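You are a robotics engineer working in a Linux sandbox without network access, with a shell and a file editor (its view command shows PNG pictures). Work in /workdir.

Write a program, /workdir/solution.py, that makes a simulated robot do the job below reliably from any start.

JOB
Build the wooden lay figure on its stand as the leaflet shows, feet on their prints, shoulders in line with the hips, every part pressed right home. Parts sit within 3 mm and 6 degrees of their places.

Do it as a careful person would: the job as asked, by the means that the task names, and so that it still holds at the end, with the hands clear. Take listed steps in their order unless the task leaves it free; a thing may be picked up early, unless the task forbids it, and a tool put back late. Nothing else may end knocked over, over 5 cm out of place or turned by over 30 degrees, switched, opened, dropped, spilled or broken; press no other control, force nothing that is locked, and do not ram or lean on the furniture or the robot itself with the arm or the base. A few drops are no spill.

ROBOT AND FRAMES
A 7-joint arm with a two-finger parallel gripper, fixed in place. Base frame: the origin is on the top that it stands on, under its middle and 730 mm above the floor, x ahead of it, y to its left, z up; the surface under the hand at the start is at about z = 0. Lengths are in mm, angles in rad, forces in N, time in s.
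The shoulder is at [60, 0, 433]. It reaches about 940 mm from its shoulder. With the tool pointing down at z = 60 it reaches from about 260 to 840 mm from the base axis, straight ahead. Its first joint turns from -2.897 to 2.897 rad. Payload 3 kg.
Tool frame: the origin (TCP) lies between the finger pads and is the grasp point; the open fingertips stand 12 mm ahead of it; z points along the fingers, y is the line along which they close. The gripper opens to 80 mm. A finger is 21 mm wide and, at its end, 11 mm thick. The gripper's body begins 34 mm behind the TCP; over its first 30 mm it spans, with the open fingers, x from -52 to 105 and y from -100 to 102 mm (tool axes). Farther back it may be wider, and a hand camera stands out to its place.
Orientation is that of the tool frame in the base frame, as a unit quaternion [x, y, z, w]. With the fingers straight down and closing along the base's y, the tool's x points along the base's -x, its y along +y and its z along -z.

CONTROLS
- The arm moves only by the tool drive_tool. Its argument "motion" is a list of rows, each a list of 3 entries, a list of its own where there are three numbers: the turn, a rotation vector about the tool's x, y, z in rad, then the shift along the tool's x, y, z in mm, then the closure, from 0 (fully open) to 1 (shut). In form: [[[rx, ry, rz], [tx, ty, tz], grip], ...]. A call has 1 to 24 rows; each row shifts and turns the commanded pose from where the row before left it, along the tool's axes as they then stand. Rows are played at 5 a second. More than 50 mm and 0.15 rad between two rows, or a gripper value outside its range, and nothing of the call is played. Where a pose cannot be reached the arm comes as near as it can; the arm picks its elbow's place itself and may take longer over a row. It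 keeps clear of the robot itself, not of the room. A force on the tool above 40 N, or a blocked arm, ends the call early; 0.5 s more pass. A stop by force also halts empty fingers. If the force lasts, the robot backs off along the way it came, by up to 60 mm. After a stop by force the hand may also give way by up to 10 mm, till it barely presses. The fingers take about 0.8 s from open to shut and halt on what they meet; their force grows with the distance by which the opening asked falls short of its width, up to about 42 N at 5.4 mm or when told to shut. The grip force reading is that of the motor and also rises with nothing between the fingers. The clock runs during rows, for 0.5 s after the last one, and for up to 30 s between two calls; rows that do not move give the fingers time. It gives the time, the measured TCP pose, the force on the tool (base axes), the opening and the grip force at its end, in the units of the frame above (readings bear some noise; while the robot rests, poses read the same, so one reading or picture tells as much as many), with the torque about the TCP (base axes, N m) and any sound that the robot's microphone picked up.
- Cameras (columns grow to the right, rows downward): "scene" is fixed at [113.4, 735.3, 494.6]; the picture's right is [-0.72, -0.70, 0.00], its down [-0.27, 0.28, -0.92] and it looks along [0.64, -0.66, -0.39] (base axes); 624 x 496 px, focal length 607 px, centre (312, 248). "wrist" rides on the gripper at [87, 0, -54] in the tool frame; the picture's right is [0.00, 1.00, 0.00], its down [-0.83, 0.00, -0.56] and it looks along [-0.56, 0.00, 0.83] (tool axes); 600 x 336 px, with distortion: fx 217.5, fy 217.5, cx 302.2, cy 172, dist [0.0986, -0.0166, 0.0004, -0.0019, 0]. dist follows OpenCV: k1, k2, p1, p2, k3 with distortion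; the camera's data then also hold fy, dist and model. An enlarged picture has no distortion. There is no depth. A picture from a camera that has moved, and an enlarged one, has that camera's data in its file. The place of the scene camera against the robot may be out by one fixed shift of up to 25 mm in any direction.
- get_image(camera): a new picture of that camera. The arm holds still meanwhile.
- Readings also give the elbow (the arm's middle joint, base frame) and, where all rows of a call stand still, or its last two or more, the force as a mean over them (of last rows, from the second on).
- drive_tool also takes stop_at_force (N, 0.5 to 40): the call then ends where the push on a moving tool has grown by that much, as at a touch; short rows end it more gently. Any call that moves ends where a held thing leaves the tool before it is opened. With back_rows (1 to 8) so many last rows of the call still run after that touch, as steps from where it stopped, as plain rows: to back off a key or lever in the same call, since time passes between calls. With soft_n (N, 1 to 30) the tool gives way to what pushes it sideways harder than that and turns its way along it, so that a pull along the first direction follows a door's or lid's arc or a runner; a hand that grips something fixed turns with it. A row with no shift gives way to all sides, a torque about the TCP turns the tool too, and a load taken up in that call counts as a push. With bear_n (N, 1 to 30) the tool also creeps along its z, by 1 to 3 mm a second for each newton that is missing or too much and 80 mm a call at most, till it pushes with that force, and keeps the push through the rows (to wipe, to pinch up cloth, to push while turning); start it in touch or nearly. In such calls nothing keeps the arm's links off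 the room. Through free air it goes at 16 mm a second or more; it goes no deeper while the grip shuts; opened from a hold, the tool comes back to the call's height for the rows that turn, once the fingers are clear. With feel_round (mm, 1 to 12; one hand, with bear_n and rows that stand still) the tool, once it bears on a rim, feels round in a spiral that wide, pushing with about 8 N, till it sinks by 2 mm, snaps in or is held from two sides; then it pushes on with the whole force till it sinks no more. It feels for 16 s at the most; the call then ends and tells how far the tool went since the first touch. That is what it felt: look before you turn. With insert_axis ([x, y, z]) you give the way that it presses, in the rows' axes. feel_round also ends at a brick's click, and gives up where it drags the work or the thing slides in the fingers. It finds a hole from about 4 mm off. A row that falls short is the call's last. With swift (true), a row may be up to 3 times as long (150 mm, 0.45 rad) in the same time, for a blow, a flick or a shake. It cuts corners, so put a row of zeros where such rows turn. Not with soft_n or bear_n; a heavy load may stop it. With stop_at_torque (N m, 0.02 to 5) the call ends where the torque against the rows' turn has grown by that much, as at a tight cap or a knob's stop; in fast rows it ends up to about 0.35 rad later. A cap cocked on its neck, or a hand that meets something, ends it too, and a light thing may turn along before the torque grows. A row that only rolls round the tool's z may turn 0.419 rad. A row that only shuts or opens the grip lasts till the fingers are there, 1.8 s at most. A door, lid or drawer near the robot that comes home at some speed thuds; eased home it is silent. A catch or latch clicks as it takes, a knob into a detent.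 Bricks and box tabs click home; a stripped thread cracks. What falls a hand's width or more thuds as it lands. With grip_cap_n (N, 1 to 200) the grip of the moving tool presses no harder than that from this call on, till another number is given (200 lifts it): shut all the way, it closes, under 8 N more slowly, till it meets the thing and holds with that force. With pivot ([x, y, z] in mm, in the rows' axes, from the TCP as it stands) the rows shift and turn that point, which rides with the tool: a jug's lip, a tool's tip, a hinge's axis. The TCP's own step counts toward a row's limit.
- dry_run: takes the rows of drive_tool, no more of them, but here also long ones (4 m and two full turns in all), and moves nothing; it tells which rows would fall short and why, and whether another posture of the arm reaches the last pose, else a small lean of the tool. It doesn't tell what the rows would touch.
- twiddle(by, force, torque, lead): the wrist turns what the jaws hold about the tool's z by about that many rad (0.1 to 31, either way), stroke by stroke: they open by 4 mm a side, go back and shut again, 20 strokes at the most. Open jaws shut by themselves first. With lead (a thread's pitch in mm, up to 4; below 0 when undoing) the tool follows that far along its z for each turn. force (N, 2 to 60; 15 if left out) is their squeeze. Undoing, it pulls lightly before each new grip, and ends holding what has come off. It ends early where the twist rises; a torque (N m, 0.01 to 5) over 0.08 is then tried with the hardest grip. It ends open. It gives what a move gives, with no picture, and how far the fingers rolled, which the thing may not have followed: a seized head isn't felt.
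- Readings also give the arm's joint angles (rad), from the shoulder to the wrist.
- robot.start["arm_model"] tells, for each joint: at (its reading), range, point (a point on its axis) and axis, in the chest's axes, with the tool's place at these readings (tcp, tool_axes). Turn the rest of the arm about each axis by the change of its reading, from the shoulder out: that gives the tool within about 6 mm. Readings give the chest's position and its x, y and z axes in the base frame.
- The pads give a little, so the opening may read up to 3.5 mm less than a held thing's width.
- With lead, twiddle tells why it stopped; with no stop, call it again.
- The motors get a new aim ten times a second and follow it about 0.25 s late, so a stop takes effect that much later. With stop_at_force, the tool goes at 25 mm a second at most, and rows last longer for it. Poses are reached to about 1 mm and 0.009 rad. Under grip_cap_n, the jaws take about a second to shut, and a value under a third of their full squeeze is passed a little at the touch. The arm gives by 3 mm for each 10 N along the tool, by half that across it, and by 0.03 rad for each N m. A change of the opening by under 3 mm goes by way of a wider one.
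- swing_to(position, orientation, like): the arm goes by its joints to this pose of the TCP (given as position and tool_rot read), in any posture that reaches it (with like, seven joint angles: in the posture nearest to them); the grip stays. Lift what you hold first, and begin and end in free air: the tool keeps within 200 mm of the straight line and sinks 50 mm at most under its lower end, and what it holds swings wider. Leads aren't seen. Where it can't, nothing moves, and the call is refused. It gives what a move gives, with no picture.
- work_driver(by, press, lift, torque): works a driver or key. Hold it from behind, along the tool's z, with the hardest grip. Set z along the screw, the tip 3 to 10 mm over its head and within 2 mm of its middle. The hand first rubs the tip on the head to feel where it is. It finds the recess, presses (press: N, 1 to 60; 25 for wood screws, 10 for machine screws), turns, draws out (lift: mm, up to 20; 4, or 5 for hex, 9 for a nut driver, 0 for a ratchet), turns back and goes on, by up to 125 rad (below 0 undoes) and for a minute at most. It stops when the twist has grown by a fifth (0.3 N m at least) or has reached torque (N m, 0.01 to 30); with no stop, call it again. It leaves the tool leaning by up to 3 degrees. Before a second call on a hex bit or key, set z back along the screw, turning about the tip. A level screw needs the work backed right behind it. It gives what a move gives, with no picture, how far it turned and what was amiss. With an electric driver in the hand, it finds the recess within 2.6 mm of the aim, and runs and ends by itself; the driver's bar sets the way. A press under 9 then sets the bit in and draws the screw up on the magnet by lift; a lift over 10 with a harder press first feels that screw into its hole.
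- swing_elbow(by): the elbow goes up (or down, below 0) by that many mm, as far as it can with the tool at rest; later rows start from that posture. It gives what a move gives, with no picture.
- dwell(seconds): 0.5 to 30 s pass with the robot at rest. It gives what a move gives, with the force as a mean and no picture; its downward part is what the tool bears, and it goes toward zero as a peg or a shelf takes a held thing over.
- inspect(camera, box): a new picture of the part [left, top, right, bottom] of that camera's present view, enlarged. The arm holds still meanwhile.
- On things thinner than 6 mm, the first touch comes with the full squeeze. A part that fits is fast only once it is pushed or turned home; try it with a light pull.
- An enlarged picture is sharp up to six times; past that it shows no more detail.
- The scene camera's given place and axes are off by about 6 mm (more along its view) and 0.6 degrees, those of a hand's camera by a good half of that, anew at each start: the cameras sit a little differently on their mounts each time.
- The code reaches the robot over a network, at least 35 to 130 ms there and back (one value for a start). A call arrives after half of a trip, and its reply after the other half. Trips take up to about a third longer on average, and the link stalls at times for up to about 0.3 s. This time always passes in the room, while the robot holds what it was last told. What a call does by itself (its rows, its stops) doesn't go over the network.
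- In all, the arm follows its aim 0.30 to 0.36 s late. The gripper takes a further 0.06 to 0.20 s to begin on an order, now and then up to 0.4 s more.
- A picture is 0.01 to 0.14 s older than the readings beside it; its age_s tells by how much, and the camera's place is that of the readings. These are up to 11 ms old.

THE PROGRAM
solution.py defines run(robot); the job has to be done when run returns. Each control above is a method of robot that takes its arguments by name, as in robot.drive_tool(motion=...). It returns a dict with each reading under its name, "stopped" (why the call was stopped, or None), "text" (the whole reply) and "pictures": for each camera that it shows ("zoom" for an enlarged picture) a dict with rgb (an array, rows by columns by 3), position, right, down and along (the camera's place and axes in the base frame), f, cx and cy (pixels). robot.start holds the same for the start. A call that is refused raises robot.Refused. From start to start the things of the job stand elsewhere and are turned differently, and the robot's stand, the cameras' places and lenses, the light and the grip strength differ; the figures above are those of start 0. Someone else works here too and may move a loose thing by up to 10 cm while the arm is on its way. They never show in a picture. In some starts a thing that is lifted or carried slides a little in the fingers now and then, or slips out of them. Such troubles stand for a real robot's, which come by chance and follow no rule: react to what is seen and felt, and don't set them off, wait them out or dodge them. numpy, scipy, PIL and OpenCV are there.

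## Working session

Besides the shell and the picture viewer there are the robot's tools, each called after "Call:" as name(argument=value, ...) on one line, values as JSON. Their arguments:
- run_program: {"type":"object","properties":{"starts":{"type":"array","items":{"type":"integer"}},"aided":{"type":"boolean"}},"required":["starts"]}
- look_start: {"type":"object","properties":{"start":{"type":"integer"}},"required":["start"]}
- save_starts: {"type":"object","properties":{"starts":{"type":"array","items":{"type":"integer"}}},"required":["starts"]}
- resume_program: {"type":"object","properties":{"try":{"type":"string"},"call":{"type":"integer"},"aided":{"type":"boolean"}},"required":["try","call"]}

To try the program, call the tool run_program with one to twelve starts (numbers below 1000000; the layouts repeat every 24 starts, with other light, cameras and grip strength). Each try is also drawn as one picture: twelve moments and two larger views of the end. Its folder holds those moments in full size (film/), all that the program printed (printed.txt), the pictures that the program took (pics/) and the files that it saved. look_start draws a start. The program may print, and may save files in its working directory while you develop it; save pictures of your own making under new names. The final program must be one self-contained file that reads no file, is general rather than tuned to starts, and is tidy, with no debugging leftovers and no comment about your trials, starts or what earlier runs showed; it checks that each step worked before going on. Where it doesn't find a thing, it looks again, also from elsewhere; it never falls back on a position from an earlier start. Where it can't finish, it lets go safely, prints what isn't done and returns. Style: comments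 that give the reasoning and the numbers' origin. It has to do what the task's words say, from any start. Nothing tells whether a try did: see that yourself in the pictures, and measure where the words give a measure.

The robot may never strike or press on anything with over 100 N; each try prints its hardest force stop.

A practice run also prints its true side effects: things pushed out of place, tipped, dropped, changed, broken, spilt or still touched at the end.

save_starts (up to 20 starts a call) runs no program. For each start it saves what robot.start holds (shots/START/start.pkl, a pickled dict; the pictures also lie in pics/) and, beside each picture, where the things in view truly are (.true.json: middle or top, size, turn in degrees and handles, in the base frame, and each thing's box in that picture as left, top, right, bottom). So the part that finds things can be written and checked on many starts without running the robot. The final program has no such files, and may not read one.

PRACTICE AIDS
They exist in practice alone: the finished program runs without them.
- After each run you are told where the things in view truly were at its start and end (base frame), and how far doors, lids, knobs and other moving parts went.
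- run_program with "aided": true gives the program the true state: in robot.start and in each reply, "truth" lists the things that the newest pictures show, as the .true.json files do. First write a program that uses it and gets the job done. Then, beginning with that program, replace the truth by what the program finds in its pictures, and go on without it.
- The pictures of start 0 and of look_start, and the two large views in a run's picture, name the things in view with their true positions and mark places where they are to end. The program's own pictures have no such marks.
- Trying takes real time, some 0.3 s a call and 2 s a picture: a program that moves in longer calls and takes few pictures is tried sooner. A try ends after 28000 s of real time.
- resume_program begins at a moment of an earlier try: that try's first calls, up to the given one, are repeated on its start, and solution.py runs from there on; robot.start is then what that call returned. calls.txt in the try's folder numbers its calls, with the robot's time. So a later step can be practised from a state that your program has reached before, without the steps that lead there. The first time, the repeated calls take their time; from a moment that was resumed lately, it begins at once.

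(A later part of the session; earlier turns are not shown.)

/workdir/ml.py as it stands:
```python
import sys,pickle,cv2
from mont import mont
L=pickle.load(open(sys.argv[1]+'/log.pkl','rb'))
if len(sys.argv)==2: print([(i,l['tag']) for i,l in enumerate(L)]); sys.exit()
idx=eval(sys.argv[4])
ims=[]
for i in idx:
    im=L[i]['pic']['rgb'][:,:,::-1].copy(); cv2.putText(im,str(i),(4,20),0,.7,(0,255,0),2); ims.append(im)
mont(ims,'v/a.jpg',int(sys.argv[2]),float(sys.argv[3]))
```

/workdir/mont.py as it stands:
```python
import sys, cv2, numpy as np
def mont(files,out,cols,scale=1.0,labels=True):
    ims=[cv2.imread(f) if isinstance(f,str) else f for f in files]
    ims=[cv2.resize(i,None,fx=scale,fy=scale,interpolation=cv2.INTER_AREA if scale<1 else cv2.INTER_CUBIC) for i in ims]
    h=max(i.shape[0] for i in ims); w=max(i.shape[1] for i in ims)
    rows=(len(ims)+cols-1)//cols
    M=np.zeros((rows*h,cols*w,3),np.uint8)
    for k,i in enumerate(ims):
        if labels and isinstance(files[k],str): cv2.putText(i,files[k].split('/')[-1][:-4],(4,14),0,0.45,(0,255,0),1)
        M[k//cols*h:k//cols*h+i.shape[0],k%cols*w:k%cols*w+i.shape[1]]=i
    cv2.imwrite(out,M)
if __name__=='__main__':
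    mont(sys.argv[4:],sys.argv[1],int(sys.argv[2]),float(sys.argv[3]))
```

View /workdir/v/a.jpg

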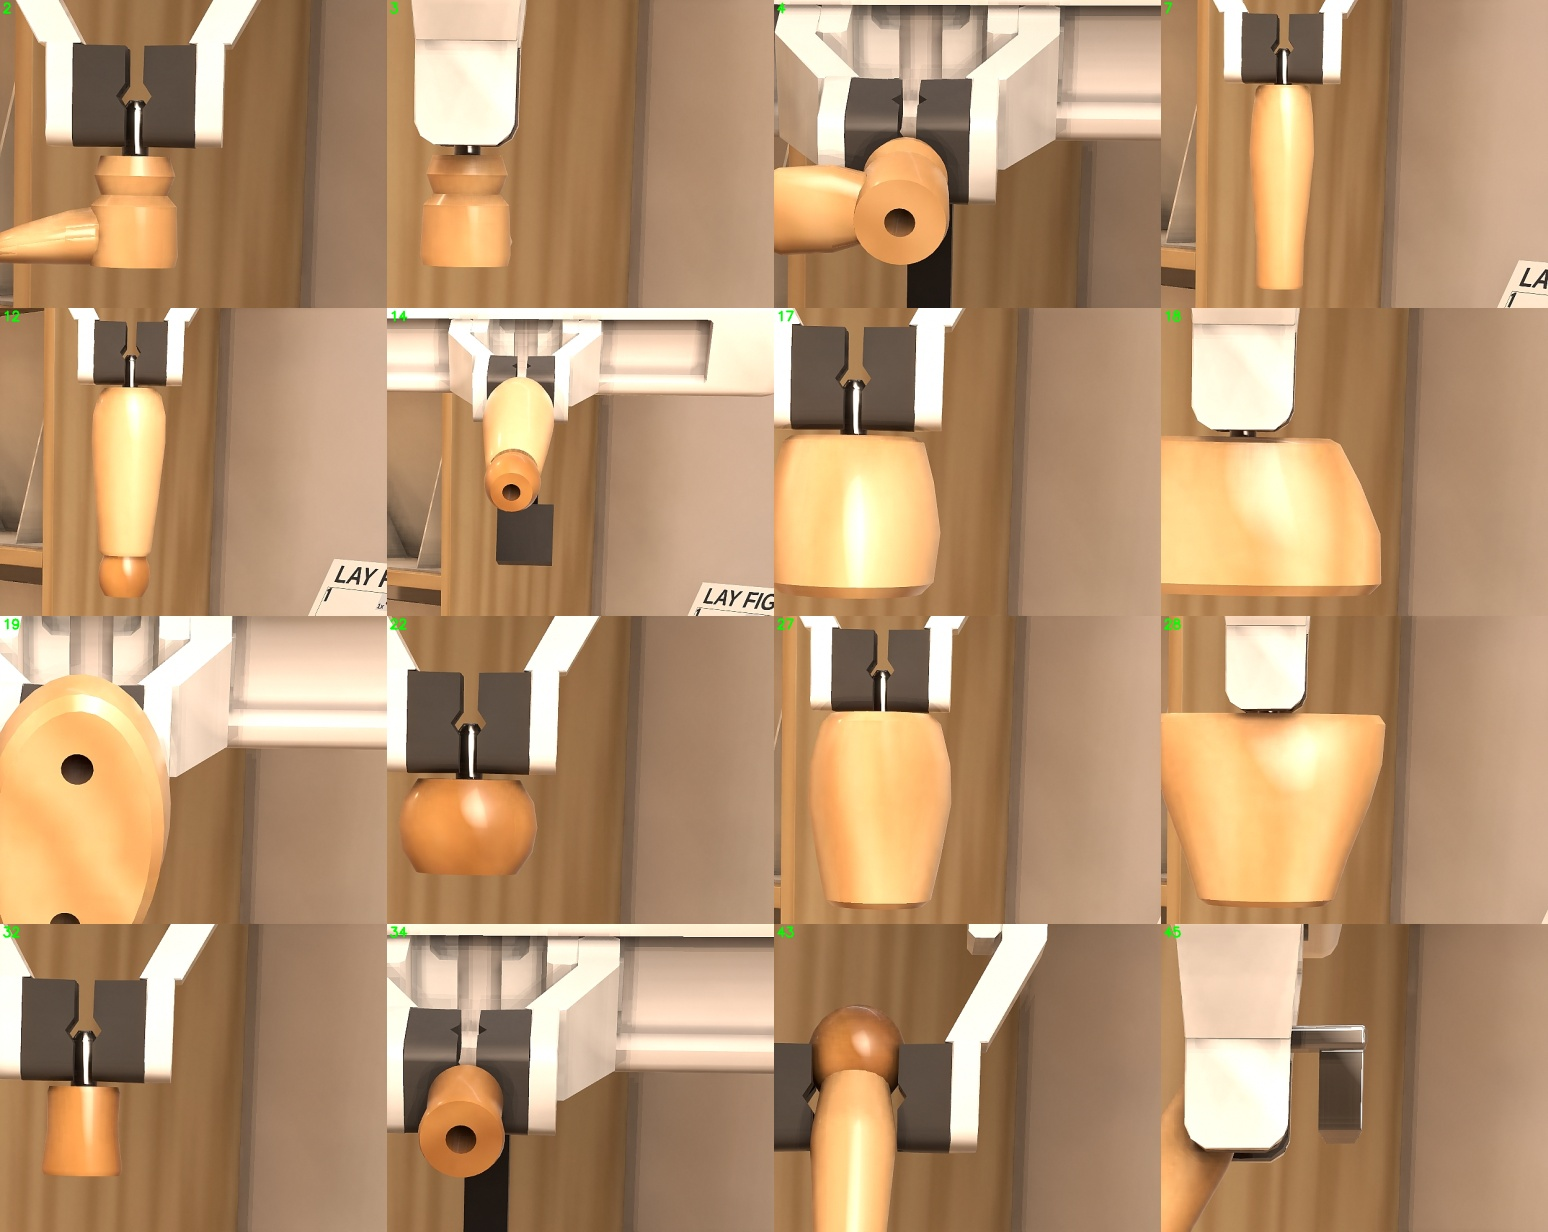

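```bash
cd /workdir; cat > t_prof.py <<'EOF'
import pickle,numpy as np,cv2
L=pickle.load(open('runs/008_start19/log.pkl','rb'))
for k,H,y0 in [(3,20,245),(7,56,135),(12,64,125),(17,28,200),(18,28,205),(22,17,262),(27,44,152),(28,44,155),(32,16,260)]:
    p=L[k]['pic']; im=p['rgb'].astype('f4'); R=cv2.GaussianBlur(im[:,:,0],(0,0),.7)
    m=(R>(178 if k not in (22,32) else 165))&(im[:,:,0]-im[:,:,2]>45); m[:y0-8]=0
    m=cv2.morphologyEx(m.astype('u1'),cv2.MORPH_CLOSE,np.ones((5,5)))
    cs,_=cv2.findContours(m,cv2.RETR_EXTERNAL,cv2.CHAIN_APPROX_NONE); c=max(cs,key=cv2.contourArea)
    d=np.linalg.norm(L[k]['pose'][:3,3]-p['position'])
    a=cv2.approxPolyDP(c,1.1,True)[:,0].astype(float)
    s=p['f']/((L[k]['pose'][:3,3]-p['position'])@p['along'])
    top,bot=c[:,0,1].min(),c[:,0,1].max()
    t=c[c[:,0,1]<top+6][:,0,0]; b_=c[c[:,0,1]>bot-8][:,0,0]; x0=(b_.min()+b_.max())/2
    s*=1.0
    print(L[k]['tag'],'s %.2f H %.1f'%(s,(bot-top+1)/s),' '.join('(%.1f,%.1f)'%((x-x0)/s,(bot+.5-y)/s) for x,y in a))
EOF
python3 t_prof.py;  python3 ml.py runs/008_start19 3 0.8 "[40,41,44,42,46,47]"
```

```text
foot show s 9.00 H 28.8 (-10.4,28.7) (-10.4,0.1) (-6.6,0.1) (-6.8,4.2) (-6.6,5.1) (-6.6,6.6) (-6.8,7.6) (-6.4,9.5) (-6.6,11.5) (-6.0,12.6) (-5.9,15.3) (-5.7,15.5) (-5.7,16.1) (-5.3,16.4) (-4.8,16.3) (-4.9,15.2) (-4.7,12.8) (-5.0,2.2) (-5.3,0.1) (-2.3,0.1) (-2.3,3.5) (-2.1,5.4) (-2.2,6.2) (-2.1,7.2) (-1.9,7.4) (0.1,7.3) (0.3,7.1) (0.3,3.8) (0.0,0.1) (4.8,0.1) (4.8,1.4) (4.6,1.6) (4.4,3.1) (4.7,3.3) (4.4,4.4) (4.8,4.9) (4.7,6.3) (5.0,7.2) (7.6,7.3) (8.8,7.1) (8.4,4.4) (8.8,4.1) (8.8,3.6) (8.2,3.3) (8.1,0.1) (10.4,0.1) (10.4,7.2) (11.2,7.7) (11.7,9.5) (11.6,10.9) (11.9,11.5) (11.9,12.1) (11.6,12.8) (11.4,18.3) (10.8,19.3) (10.8,19.7) (10.4,19.7) (9.8,20.2) (8.6,20.3) (8.6,20.7) (9.1,21.2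) (9.3,21.6) (9.9,22.1) (10.6,22.1) (10.8,23.1) (11.2,23.7) (10.1,27.2) (9.7,27.2) (9.7,26.6) (9.0,26.3) (6.2,26.2) (5.7,26.0) (4.8,26.1) (2.9,25.5) (1.8,24.8) (0.2,25.0) (-0.2,25.6) (-0.4,25.6) (-1.0,26.2) (-1.1,27.3) (-1.6,27.5) (-1.4,28.7) (-3.8,28.7) (-3.8,26.4) (-4.0,26.1) (-4.3,21.2) (-4.6,21.0) (-4.7,19.5) (-5.3,19.4) (-5.6,20.2) (-5.6,23.5) (-5.8,24.2) (-5.6,25.1) (-5.8,26.3) (-5.7,28.7)
shin show s 5.95 H 62.0 (-6.7,61.9) (-6.9,61.8) (-6.2,61.6) (-6.2,60.7) (-6.9,59.6) (-6.9,59.1) (-6.6,58.7) (-6.6,57.6) (-6.9,57.2) (-6.9,56.7) (-7.7,56.2) (-6.9,55.9) (-6.9,54.9) (-7.7,54.7) (-7.2,54.4) (-7.2,53.7) (-7.6,53.4) (-8.4,53.4) (-8.4,50.8) (-7.9,50.2) (-8.2,46.1) (-8.1,45.0) (-8.4,44.8) (-7.6,44.6) (-7.6,43.6) (-8.2,43.4) (-8.1,41.9) (-8.6,41.8) (-8.2,40.8) (-8.4,39.2) (-8.9,39.1) (-8.2,38.9) (-8.2,38.2) (-8.6,37.9) (-8.4,35.5) (-8.7,35.2) (-10.1,35.4) (-10.3,34.7) (-11.1,34.5) (-11.1,34.2) (-11.4,34.0) (-11.3,32.2) (-10.4,31.5) (-10.4,29.5) (-11.8,29.5) (-12.8,28.5) (-12.8,28.0) (-13.3,27.5) (-13.3,27.0) (-12.8,26.8) (-12.8,25.5) (-13.4,25.3) (-13.9,24.5) (-13.6,24.5) (-13.4,25.0) (-12.8,25.0) (-12.6,23.9) (-13.4,23.8) (-13.4,22.6) (-13.9,22.1) (-13.6,19.7) (-14.3,18.6) (-14.3,17.2) (-14.6,17.1) (-14.5,15.2) (-15.0,14.5) (-16.0,14.5) (-16.0,13.9) (-16.5,13.7) (-16.6,13.2) (-17.1,13.0) (-17.1,12.7) (-18.3,11.7) (-18.3,7.0) (-18.8,6.3) (-18.5,6.0) (-18.7,4.6) (-19.2,4.5) (-18.5,3.8) (-18.5,2.9) (-19.0,2.3) (-19.7,2.1) (-19.5,0.6) (-20.5,0.6) (-20.5,0.1) (9.4,0.1) (9.2,1.1) (9.6,1.3) (9.6,2.3) (10.3,2.9) (10.3,3.9) (10.6,4.5) (12.3,4.6) (12.4,3.6) (10.8,0.1) (20.5,0.1) (20.5,5.0) (20.2,4.6) (19.5,4.6) (19.0,5.1) (18.8,6.0) (18.1,6.0) (17.0,5.0) (13.3,5.3) (12.6,5.8) (12.6,6.6) (14.8,11.0) (15.8,11.2) (16.1,10.8) (16.1,10.0) (14.8,7.5) (14.8,7.0) (16.3,6.6) (19.7,10.7) (20.5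,10.7) (20.5,61.9)
thigh show s 5.36 H 70.7 (-9.8,70.7) (-9.6,69.3) (-10.5,67.9) (-10.2,67.5) (-10.2,66.0) (-10.5,64.9) (-10.5,62.8) (-10.9,62.6) (-10.4,60.6) (-10.7,59.6) (-11.5,59.1) (-11.9,57.0) (-11.9,54.0) (-11.5,53.7) (-11.7,52.7) (-11.1,52.4) (-11.1,51.1) (-11.5,50.9) (-10.9,50.7) (-10.9,49.9) (-10.4,49.4) (-10.5,48.1) (-10.2,47.9) (-10.2,47.1) (-10.7,46.6) (-11.7,44.1) (-11.5,39.1) (-12.0,38.4) (-12.4,38.4) (-12.8,37.2) (-13.5,37.1) (-13.5,36.3) (-13.9,36.1) (-13.3,35.7) (-13.3,35.2) (-13.2,35.7) (-12.4,35.7) (-12.0,35.2) (-12.0,34.3) (-12.6,33.9) (-12.6,32.4) (-11.9,32.2) (-11.9,30.9) (-12.2,30.5) (-13.9,30.7) (-15.8,30.1) (-15.2,29.8) (-15.0,28.5) (-15.6,28.3) (-15.8,27.7) (-16.3,27.7) (-16.5,26.8) (-17.3,26.8) (-17.5,25.3) (-17.8,25.1) (-17.8,23.8) (-18.8,23.6) (-18.8,19.5) (-19.7,19.1) (-19.3,17.8) (-19.9,17.5) (-20.6,17.5) (-20.8,17.8) (-22.1,17.5) (-22.3,16.7) (-21.7,15.8) (-21.7,14.8) (-22.3,14.5) (-22.7,11.5) (-23.2,11.3) (-22.9,10.9) (-22.7,9.6) (-23.2,8.9) (-23.8,8.9) (-23.2,8.3) (-23.4,6.6) (-22.9,6.4) (-22.9,5.5) (-23.2,5.3) (-23.4,3.3) (-24.4,3.1) (-24.0,2.9) (-24.0,2.1) (-24.4,2.0) (-24.4,0.1) (24.4,0.1) (24.4,1.0) (21.6,1.2) (20.8,1.6) (21.0,2.9) (22.5,6.1) (22.1,6.4) (20.6,6.6) (20.8,7.6) (24.4,7.2) (24.4,10.0) (23.8,9.6) (23.1,8.1) (21.9,7.9) (21.4,8.5) (22.1,11.3) (22.9,12.0) (23.4,13.9) (24.4,14.3) (24.4,70.7)
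pelvis show s 9.08 H 33.3 (-9.3,33.2) (-9.3,0.1) (-7.2,0.1) (-7.1,1.0) (-7.4,1.7) (-7.3,2.9) (-7.5,3.0) (-7.5,3.5) (-7.1,3.9) (-6.6,3.9) (-6.4,3.7) (-6.1,3.8) (-6.4,4.1) (-6.2,5.3) (-5.0,5.3) (-4.7,5.1) (-4.6,4.5) (-3.7,4.4) (-3.9,3.4) (-5.3,3.5) (-5.2,2.3) (-5.4,0.1) (-2.8,0.1) (-2.6,3.0) (-2.4,3.3) (-0.6,3.3) (-0.1,2.9) (-0.2,0.7) (0.0,0.1) (4.1,0.1) (3.9,1.7) (4.1,1.8) (4.1,2.9) (8.8,2.9) (8.9,1.9) (8.7,1.8) (8.6,1.0) (8.4,0.9) (8.4,0.4) (8.2,0.1) (9.3,0.1) (9.3,0.4) (8.9,0.4) (8.7,0.6) (8.7,1.2) (8.9,1.4) (9.3,1.4) (9.3,1.8) (9.6,2.1) (9.4,2.4) (9.4,2.8) (11.2,3.3) (12.2,4.2) (12.7,5.0) (16.5,5.2) (16.6,4.7) (15.4,3.6) (16.1,3.6) (16.9,3.8) (19.1,5.9) (20.3,15.0) (19.2,23.4) (17.5,30.2) (17.2,30.8) (16.2,30.8) (14.4,31.8) (12.3,31.8) (11.0,32.0) (2.9,32.0) (2.3,32.2) (2.3,32.8) (1.9,32.8) (1.7,32.2) (-1.3,32.1) (-2.1,32.3) (-2.0,32.9) (-3.6,32.9) (-3.9,32.2) (-6.1,31.9) (-6.4,32.5) (-6.4,32.9) (-6.2,33.0) (-6.4,33.2)
pelvis show s 9.03 H 33.1 (-10.0,33.0) (-10.0,0.1) (-6.7,0.1) (-6.7,2.2) (-6.9,3.2) (-6.8,3.7) (-5.3,3.6) (-5.6,0.6) (-5.8,0.5) (-5.7,0.1) (-2.4,0.1) (-2.6,1.5) (-2.4,3.6) (-0.6,3.6) (-0.3,3.4) (-0.2,1.8) (-0.4,0.1) (4.4,0.1) (4.4,3.3) (5.0,3.5) (7.6,3.4) (7.9,2.6) (7.8,0.1) (10.0,0.1) (10.0,2.7) (10.2,3.4) (12.9,3.4) (13.5,3.3) (13.6,2.9) (14.1,2.8) (14.4,3.3) (15.6,3.4) (21.3,3.4) (25.0,3.6) (26.0,4.6) (26.4,5.4) (28.3,5.5) (28.5,5.0) (29.2,5.7) (29.1,14.7) (25.6,23.5) (21.9,30.6) (20.2,31.5) (16.3,31.7) (12.1,31.7) (11.7,31.3) (11.2,31.3) (11.0,30.8) (-0.7,30.9) (-2.0,31.1) (-2.9,31.5) (-2.8,32.0) (-1.6,32.2) (-1.6,33.0) (-3.9,33.0) (-3.8,32.4) (-4.0,32.0) (-5.8,32.0) (-6.0,33.0)
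waist show s 8.99 H 26.9 (-9.7,26.9) (-9.7,0.1) (-7.1,0.1) (-7.1,2.4) (-7.3,3.4) (-7.3,4.6) (-7.1,5.2) (-7.2,8.8) (-6.9,9.1) (-6.9,11.8) (-6.4,12.2) (-6.6,12.5) (-6.5,13.1) (-6.1,13.1) (-2.8,9.6) (-2.9,9.0) (-4.3,9.1) (-4.8,9.5) (-5.5,10.6) (-5.5,6.2) (-5.7,5.7) (-5.6,2.5) (-6.1,1.2) (-6.2,0.1) (-2.6,0.1) (-2.6,0.4) (-2.8,0.6) (-2.6,8.5) (-2.3,8.8) (-0.7,8.8) (-0.3,8.2) (-0.5,5.3) (-0.4,3.7) (-0.8,0.1) (4.3,0.1) (4.3,2.9) (4.1,3.2) (4.3,4.5) (4.1,4.6) (4.1,5.1) (4.3,5.3) (4.2,7.3) (4.3,8.3) (4.7,8.6) (7.3,8.6) (8.1,8.3) (8.1,7.4) (7.7,6.7) (7.8,6.2) (7.6,5.4) (7.8,5.3) (7.8,4.4) (7.4,2.4) (7.4,0.1) (9.7,0.1) (9.8,4.2) (10.1,4.7) (10.0,6.3) (10.2,7.2) (10.1,8.3) (10.5,8.6) (11.7,8.8) (15.1,12.5) (15.5,12.5) (15.6,12.0) (14.7,10.4) (16.3,12.8) (17.2,17.4) (16.6,21.5) (15.2,23.8) (15.1,23.5) (14.6,23.5) (13.2,24.7) (12.5,25.1) (12.4,25.5) (11.0,25.6) (10.8,26.0) (10.3,26.0) (10.3,26.6) (10.0,26.6) (10.2,26.5) (10.2,26.1) (9.5,26.0) (9.4,25.6) (2.6,25.7) (2.4,26.0) (2.4,26.9) (0.5,26.7) (0.3,25.8) (-1.4,25.8) (-1.5,26.2) (-1.9,26.4) (-1.9,26.7) (-2.4,26.9) (-4.8,26.7) (-4.8,25.6) (-5.1,25.1) (-4.2,26.2) (-2.6,26.1) (-2.5,25.5) (-5.2,23.7) (-5.9,23.7) (-6.2,24.4) (-6.2,26.9)
chest show s 7.12 H 49.4 (-14.0,49.3) (-15.3,42.7) (-15.7,42.6) (-15.7,39.4) (-14.7,44.0) (-13.9,44.0) (-14.2,16.9) (-14.0,11.0) (-14.5,10.3) (-15.7,10.5) (-15.7,10.0) (-14.2,9.8) (-14.2,8.6) (-14.5,8.4) (-15.7,8.5) (-15.7,3.7) (-14.6,3.7) (-14.2,3.4) (-14.2,0.1) (-2.4,0.1) (-2.5,3.3) (-2.4,3.7) (-1.8,4.0) (-1.8,5.0) (3.5,4.6) (4.2,3.9) (4.2,0.1) (8.4,0.1) (8.6,1.2) (8.3,1.3) (8.3,1.9) (8.7,2.2) (8.7,2.9) (9.1,3.2) (11.9,3.2) (12.2,2.9) (12.2,0.1) (14.2,0.1) (14.3,3.2) (12.6,3.3) (12.6,3.9) (13.2,4.6) (17.8,4.8) (18.0,4.1) (17.5,3.9) (18.0,3.9) (19.8,5.4) (21.8,14.0) (24.3,26.7) (24.1,36.2) (22.0,45.0) (19.9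,47.0) (20.1,47.7) (21.3,47.8) (19.7,47.8) (19.5,47.4) (12.1,47.9) (9.5,47.8) (9.3,48.1) (-1.8,47.8) (-2.9,48.4) (-2.9,49.3) (-8.3,49.3) (-8.3,47.0) (-8.6,46.7) (-8.3,46.5) (-8.3,42.9) (-8.6,41.6) (-8.4,39.9) (-8.7,39.2) (-9.3,39.2) (-9.7,39.8) (-9.7,42.0) (-9.4,43.9) (-9.7,46.3) (-9.4,49.1) (-9.5,49.3)
chest show s 7.10 H 49.2 (-14.2,49.1) (-14.3,48.2) (-14.6,48.0) (-15.6,47.8) (-15.6,29.2) (-15.1,29.1) (-14.2,26.1) (-14.2,11.3) (-14.9,10.5) (-15.6,10.5) (-14.3,10.4) (-14.2,9.4) (-14.4,8.7) (-15.6,8.8) (-15.6,4.2) (-14.7,4.2) (-14.2,3.6) (-14.3,0.1) (-2.3,0.1) (-2.5,2.5) (-2.2,3.7) (-5.0,4.3) (-5.6,4.9) (-5.4,5.6) (-1.8,5.1) (-0.8,4.4) (-0.8,3.9) (-1.2,3.7) (-1.1,2.3) (-1.3,1.9) (-1.3,0.1) (1.9,0.1) (1.8,2.0) (1.9,3.6) (2.2,3.9) (3.9,3.7) (4.2,3.5) (4.2,0.1) (8.0,0.1) (7.8,1.3) (8.1,1.5) (7.8,1.6) (7.8,2.2) (8.4,2.3) (8.4,3.2) (9.1,3.6) (11.9,3.5) (12.2,3.2) (12.3,1.8) (12.2,0.1) (14.3,0.1) (14.3,3.2) (14.7,3.6) (17.1,3.7) (17.5,4.0) (17.8,4.7) (18.4,5.0) (23.6,5.4) (26.7,14.9) (31.8,27.0) (34.6,36.1) (35.3,45.3) (33.9,47.3) (32.6,47.4) (16.4,47.7) (15.4,48.0) (15.4,48.5) (16.1,49.1) (14.7,48.1) (14.6,47.3) (13.3,46.7) (11.6,46.4) (3.6,46.6) (1.5,47.3) (1.6,48.0) (3.0,48.1) (2.5,48.4) (2.0,49.1) (1.2,49.1) (1.2,48.2) (0.6,47.8) (-1.3,48.0) (-1.6,49.1) (-8.5,49.1) (-8.7,48.0) (-9.4,48.1) (-9.5,49.1)
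neck show s 8.99 H 27.1 (-0.3,27.1) (-0.3,26.9) (-0.6,26.8) (-0.2,26.6) (-0.3,25.9) (-0.1,25.7) (-0.1,24.5) (-0.7,24.2) (-0.5,23.3) (-0.7,23.2) (-0.7,22.5) (-0.9,22.4) (-0.7,22.2) (-0.7,21.3) (-0.9,21.0) (-0.6,20.7) (-0.6,20.3) (-2.3,19.6) (-2.2,19.1) (-2.1,19.6) (-0.8,19.4) (-0.9,18.9) (-1.5,18.9) (-1.4,18.1) (-1.5,17.2) (-1.7,17.1) (-1.4,17.0) (-1.4,16.2) (-1.6,16.1) (-1.3,16.1) (-1.2,15.7) (-0.5,15.7) (-0.3,15.0) (0.2,14.8) (-0.2,13.5) (-0.5,13.2) (-0.5,12.2) (-1.1,12.1) (-1.3,12.6) (-1.4,12.1) (-1.8,11.7) (-1.8,11.2) (-2.4,11.1) (-2.4,12.0) (-3.3,11.7) (-3.8,11.8) (-3.8,12.3) (-3.5,12.4) (-3.5,12.8) (-3.6,13.0) (-3.7,12.4) (-4.3,12.4) (-4.5,13.2) (-4.8,13.4) (-4.8,13.7) (-5.2,13.8) (-5.2,14.3) (-6.5,14.1) (-6.3,13.8) (-6.2,12.4) (-6.7,12.3) (-6.8,12.5) (-7.1,12.3) (-7.1,11.8) (-7.5,11.6) (-7.2,11.5) (-6.7,11.0) (-6.8,9.6) (-7.3,9.5) (-7.3,8.5) (-7.8,8.6) (-7.8,9.4) (-8.0,7.8) (-7.6,8.3) (-7.1,8.3) (-7.0,7.7) (-6.4,7.7) (-6.3,6.4) (-6.7,6.3) (-7.1,5.7) (-7.5,5.7) (-7.3,5.4) (-7.4,4.6) (-8.0,4.6) (-8.1,4.8) (-8.3,4.6) (-8.2,3.6) (-8.5,3.4) (-8.7,2.4) (-9.2,2.3) (-8.8,1.1) (-9.3,0.8) (-9.1,0.7) (-9.1,0.4) (-8.7,0.3) (-8.7,0.1) (9.3,0.1) (9.3,27.1)
```

View /workdir/v/a.jpg

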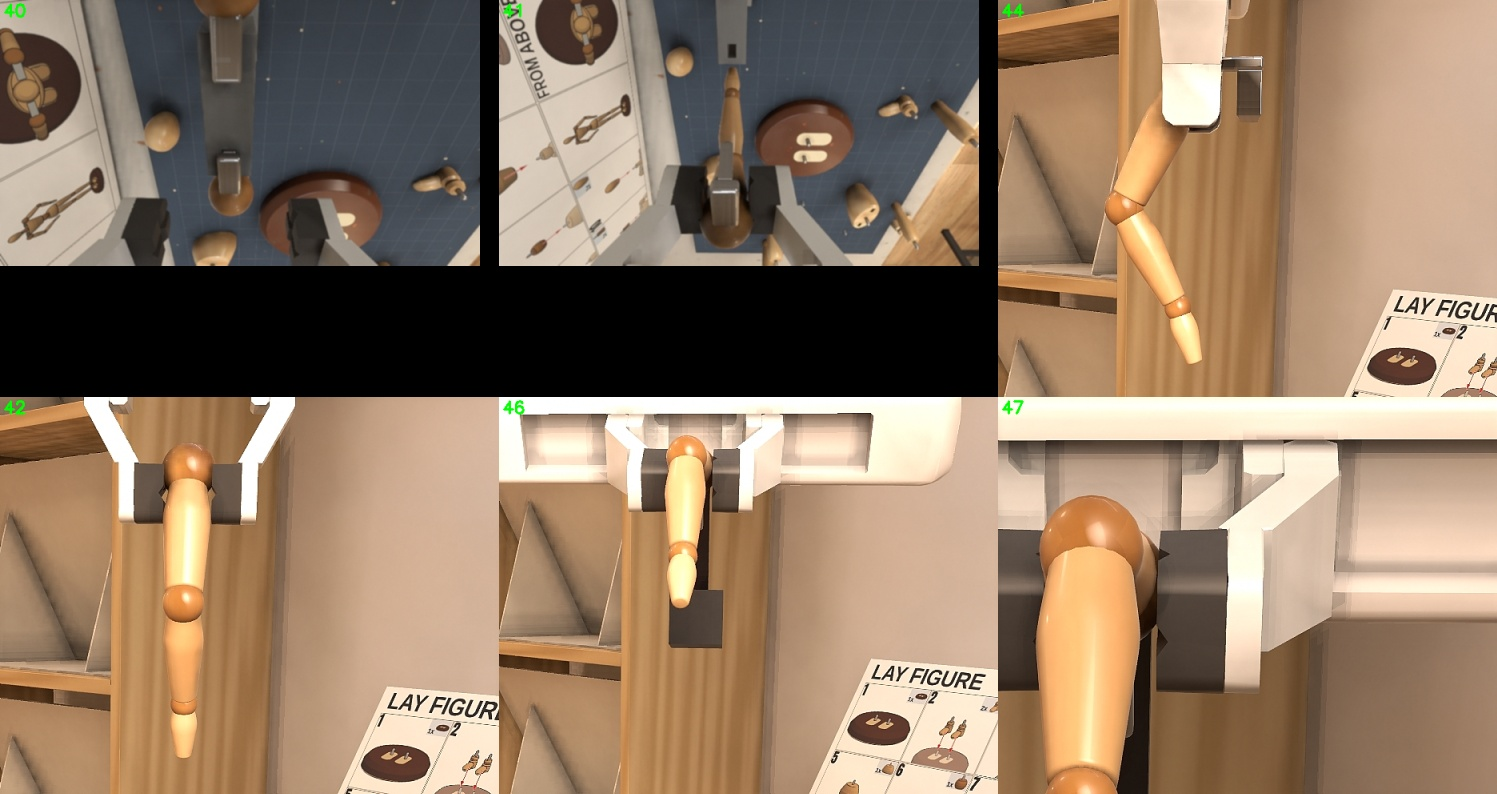

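```bash
cd /workdir; mkdir -p src; cat > src/a_geom.py <<'EOF'
import cv2
import numpy as np
from scipy import ndimage
from scipy.optimize import linear_sum_assignment
from scipy.spatial import cKDTree
from scipy.spatial.transform import Rotation

# ---------------------------------------------------------------------------
# Poses: 4 x 4 matrices, mm and rad.
# ---------------------------------------------------------------------------
EX, EY, EZ = np.eye(3)


def pose(rot=None, at=(0, 0, 0)):
    m = np.eye(4)
    m[:3, 3] = at
    if rot is not None:
        m[:3, :3] = rot
    return m


def shift(x, y, z):
    return pose(at=(x, y, z))


def turn(vector):
    return pose(Rotation.from_rotvec(vector).as_matrix())


def rotvec(rot):
    return Rotation.from_matrix(rot[..., :3, :3]).as_rotvec()


def inv(m):
    return np.linalg.inv(m)


def apply(m, points):
    return np.asarray(points) @ m[:3, :3].T + m[:3, 3]


def norm(v):
    return np.linalg.norm(v, axis=-1)


def unit(v):
    return v / (norm(v)[..., None] + 1e-12)


def step(six):
    """The pose for a small shift (first three) and turn (last three)."""
    return shift(*six[:3]) @ turn(six[3:])


def unstep(m):
    return np.r_[m[:3, 3], rotvec(m)]


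def angle_between(a, b):
    return np.arccos(np.clip(unit(a) @ unit(b), -1, 1))


def swing(a, b):
    """The shortest turn that takes direction a to direction b."""
    axis = np.cross(a, b)
    return turn(unit(axis if norm(axis) > 1e-9 else np.cross(a, [.6, .8, 0])) * angle_between(a, b))


def heading(m):
    return np.arctan2(m[1, 0], m[0, 0])


def circle(n):
    return np.arange(n) * 2 * np.pi / n


# ---------------------------------------------------------------------------
# Shapes: stacks of convex rings ("lofts"), with their edges ready to be
# compared with pictures.
# ---------------------------------------------------------------------------
LIGHT, DARK, STEEL, MARK = range(4)  # pale wood, stained wood, metal, flat paint or hole
SIDES = 24


def lathe(profile, stuff, where=np.eye(4)):
    """Rings round z from rows of (z, radius) or (z, x radius, y radius)."""
    a = circle(SIDES)
    rings = [np.c_[row[1] * np.cos(a), row[-1] * np.sin(a), np.full(SIDES, row[0])] for row in profile]
    return apply(where, rings), stuff


def prism(outline, z0, z1, stuff, where=np.eye(4)):
    return apply(where, [np.c_[outline, np.full(len(outline), z)] for z in (z0, z1)]), stuff


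def box(low, high, stuff=STEEL, where=np.eye(4)):
    corners = [(low[0], low[1]), (high[0], low[1]), (high[0], high[1]), (low[0], high[1])]
    return prism(corners, low[2], high[2], stuff, where)


def ball(centre, radius, stuff):
    a = np.radians([-80, -60, -40, -20, 0, 20, 40, 60, 80])
    return lathe(np.c_[radius * np.sin(a), radius * np.cos(a)], stuff, shift(*centre))


class Shape:
    """Edge samples (every `gap` mm) and convex blocks of a list of lofts."""

    def __init__(self, lofts, gap=0.8):
        samples, self.planes, self.blocks = [], [], []
        for rings, stuff in lofts:
            after = np.roll(rings, -1, 1)
            faces = unit(np.cross(after[1:] - rings[:-1], rings[1:] - after[:-1]))
            caps = unit(np.cross(rings, after).sum(1))
            walls = np.concatenate([-caps[:1, None] + 0 * rings[:1], faces, caps[-1:, None] + 0 * rings[:1]])
            for edges in ((rings, after, walls[:-1], walls[1:]),
                          (rings[:-1], rings[1:], np.roll(faces, 1, 1), faces)):
                a, b, left, right = (e.reshape(-1, 3) for e in edges)
                count = np.maximum(1, np.round(norm(b - a) / gap)).astype(int)
                k = np.repeat(np.arange(len(a)), count)
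                part = (np.arange(len(k)) - (np.cumsum(count) - count)[k] + 0.5) / count[k]
                samples.append(np.c_[a[k] + part[:, None] * (b - a)[k], unit(b - a)[k], left[k], right[k],
                                     (norm(b - a) / count)[k], np.full(len(k), stuff)])
            for i in range(len(faces) if stuff != MARK else 0):
                block = rings[i:i + 2].reshape(-1, 3)
                normals = np.r_[np.resize(faces[i], (SIDES, 3)), [-caps[i], caps[i + 1]]]
                # Outer faces are set in a little, so that a shape doesn't hide its own outline.
                inset = np.r_[np.full(SIDES, 0.12), 0.12 * (i == 0), 0.12 * (i == len(faces) - 1)]
                self.planes.append(np.c_[normals, inset - (normals @ block.T).max(1)])
                self.blocks.append((block, stuff))
        samples = np.concatenate(samples)
        self.points, self.tangents, self.left, self.right = (samples[:, i:i + 3] for i in (0, 3, 6, 9))
        self.lengths, self.stuff = samples[:, 12], samples[:, 13].astype(int)
        self.sharp = (self.left * self.right).sum(1) < 0.75
        self.planes = np.array(self.planes, np.float32)
        self.hearts = np.array([b.mean(0) for b, _ in self.blocks])
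        self.spans = np.array([norm(b - b.mean(0)).max() for b, _ in self.blocks])
        self.centre = (self.points.min(0) + self.points.max(0)) / 2
        self.radius = norm(self.points - self.centre).max()
        self.skin = self.points[np.unique(np.floor(self.points / 2.5), axis=0, return_index=True)[1]]

    def hides(self, eye, points):
        """Which points lie behind or inside the shape, seen from `eye` (all in its own frame)."""
        rays = unit(points - eye)
        aside = norm(np.cross(rays[:, None], self.hearts - eye))
        i, k = np.nonzero(aside < self.spans)
        planes = self.planes[k]
        a = planes[:, :, :3] @ eye.astype(np.float32) + planes[:, :, 3]
        b = (planes[:, :, :3] @ points[i, :, None].astype(np.float32))[:, :, 0] + planes[:, :, 3]
        t = a / np.where(a == b, 1e-9, a - b)
        hit = np.where(a > b, t, 0).max(1, initial=0) < np.where(a > b, 1, t).min(1, initial=1)
        return np.bincount(i[hit], minlength=len(points)) > 0

    def inside(self, points, margin=0.0):
        """Which points lie in the shape or within about `margin` of it."""
        i, k = np.nonzero(norm(points[:, None] - self.hearts) < self.spans + margin)
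        depth = (self.planes[k, :, :3] @ points[i, :, None].astype(np.float32))[:, :, 0] + self.planes[k, :, 3]
        return np.bincount(i[depth.max(1, initial=-1e9) < margin], minlength=len(points)) > 0

    def outline(self, eye, most):
        """Up to `most` visible edge samples, and for each whether it is an outline or only a crease."""
        sight = eye - self.points
        left, right = (self.left * sight).sum(1) > 0, (self.right * sight).sum(1) > 0
        rim = left != right
        k = np.flatnonzero(rim | (self.sharp & left & right))
        seen = np.cumsum(self.lengths[k] * norm(np.cross(self.tangents[k], unit(sight[k]))))
        k = np.unique(k[np.searchsorted(seen, (np.arange(most) + 0.5) * seen[-1] / most)])
        k = k[~self.hides(eye, self.points[k])]
        return k, rim[k]
EOF
cat > t_bias.py <<'EOF'
import pickle,numpy as np,sys
np.set_printoptions(suppress=True,precision=2,linewidth=150)
for run in ('007_start9','008_start19'):
    L=[l for l in pickle.load(open(f'runs/{run}/log.pkl','rb')) if l['cam']=='wrist']
    A=[];b=[]
    for l in L:
        p=l['pic']; R=np.c_[p['right'],p['down'],p['along']]
        A.append(np.c_[R,np.eye(3)]); b.append(p['position']-l['pose'][:3,3])
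    A=np.vstack(A);b=np.concatenate(b); x=np.linalg.lstsq(A,b,rcond=1e-3)[0]; r=(b-A@x).reshape(-1,3)
    print(x, r.std(0),np.abs(r).max(0))
    for l,e in list(zip(L,r))[::4]: print(l['pose'][:3,3],e)
EOF
python3 t_bias.py
```

```text
[ -0.02 -41.27 -93.35  -0.77   0.91  -2.28] [0.17 0.18 0.19] [0.44 0.55 0.64]
[451.1 201.7 142.5] [ 0.22 -0.47 -0.14]
[508.9 199.6 142.6] [-0.03  0.05  0.02]
[627.5 339.3 111.3] [ 0.39 -0.08 -0.05]
[612.9 394.3 169.3] [0.16 0.04 0.19]
[612.9 394.3 169.3] [ 0.12  0.14 -0.14]
[357.2 154.8 150.4] [-0.04 -0.19  0.3 ]
[768.  297.  110.3] [ 0.03  0.18 -0.17]
[444.6 307.5 112. ] [ 0.24 -0.28  0.04]
[768.2 275.7 113.9] [ 0.15 -0.22 -0.29]
[519.3 333.3 110.8] [ 0.08 -0.04  0.14]
[559.  332.5 114.5] [-0.29  0.05 -0.07]
[461.4 295.5 113.8] [ 0.01 -0.07  0.  ]
[616.  103.3 113.2] [ 0.02 -0.53 -0.14]
[455.3 466.2 113.9] [-0.32 -0.07  0.33]
[684.  183.  115.8] [-0.3  -0.    0.16]
[727.2 185.1 114.1] [-0.21 -0.02 -0.08]
[ -0.03 -41.66 -92.89  -0.53   1.09  -1.68] [0.14 0.1  0.2 ] [0.36 0.23 0.53]
[574.2 206.8  66.6] [ 0.15  0.03 -0.  ]
[818.8  74.8 110.2] [ 0.21 -0.08  0.1 ]
[279.8 227.8  55.4] [-0.36  0.14  0.05]
[378.3 243.2  62.3] [-0.08 -0.06 -0.06]
[476.7  14.5 136.5] [-0.23  0.12 -0.15]
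```

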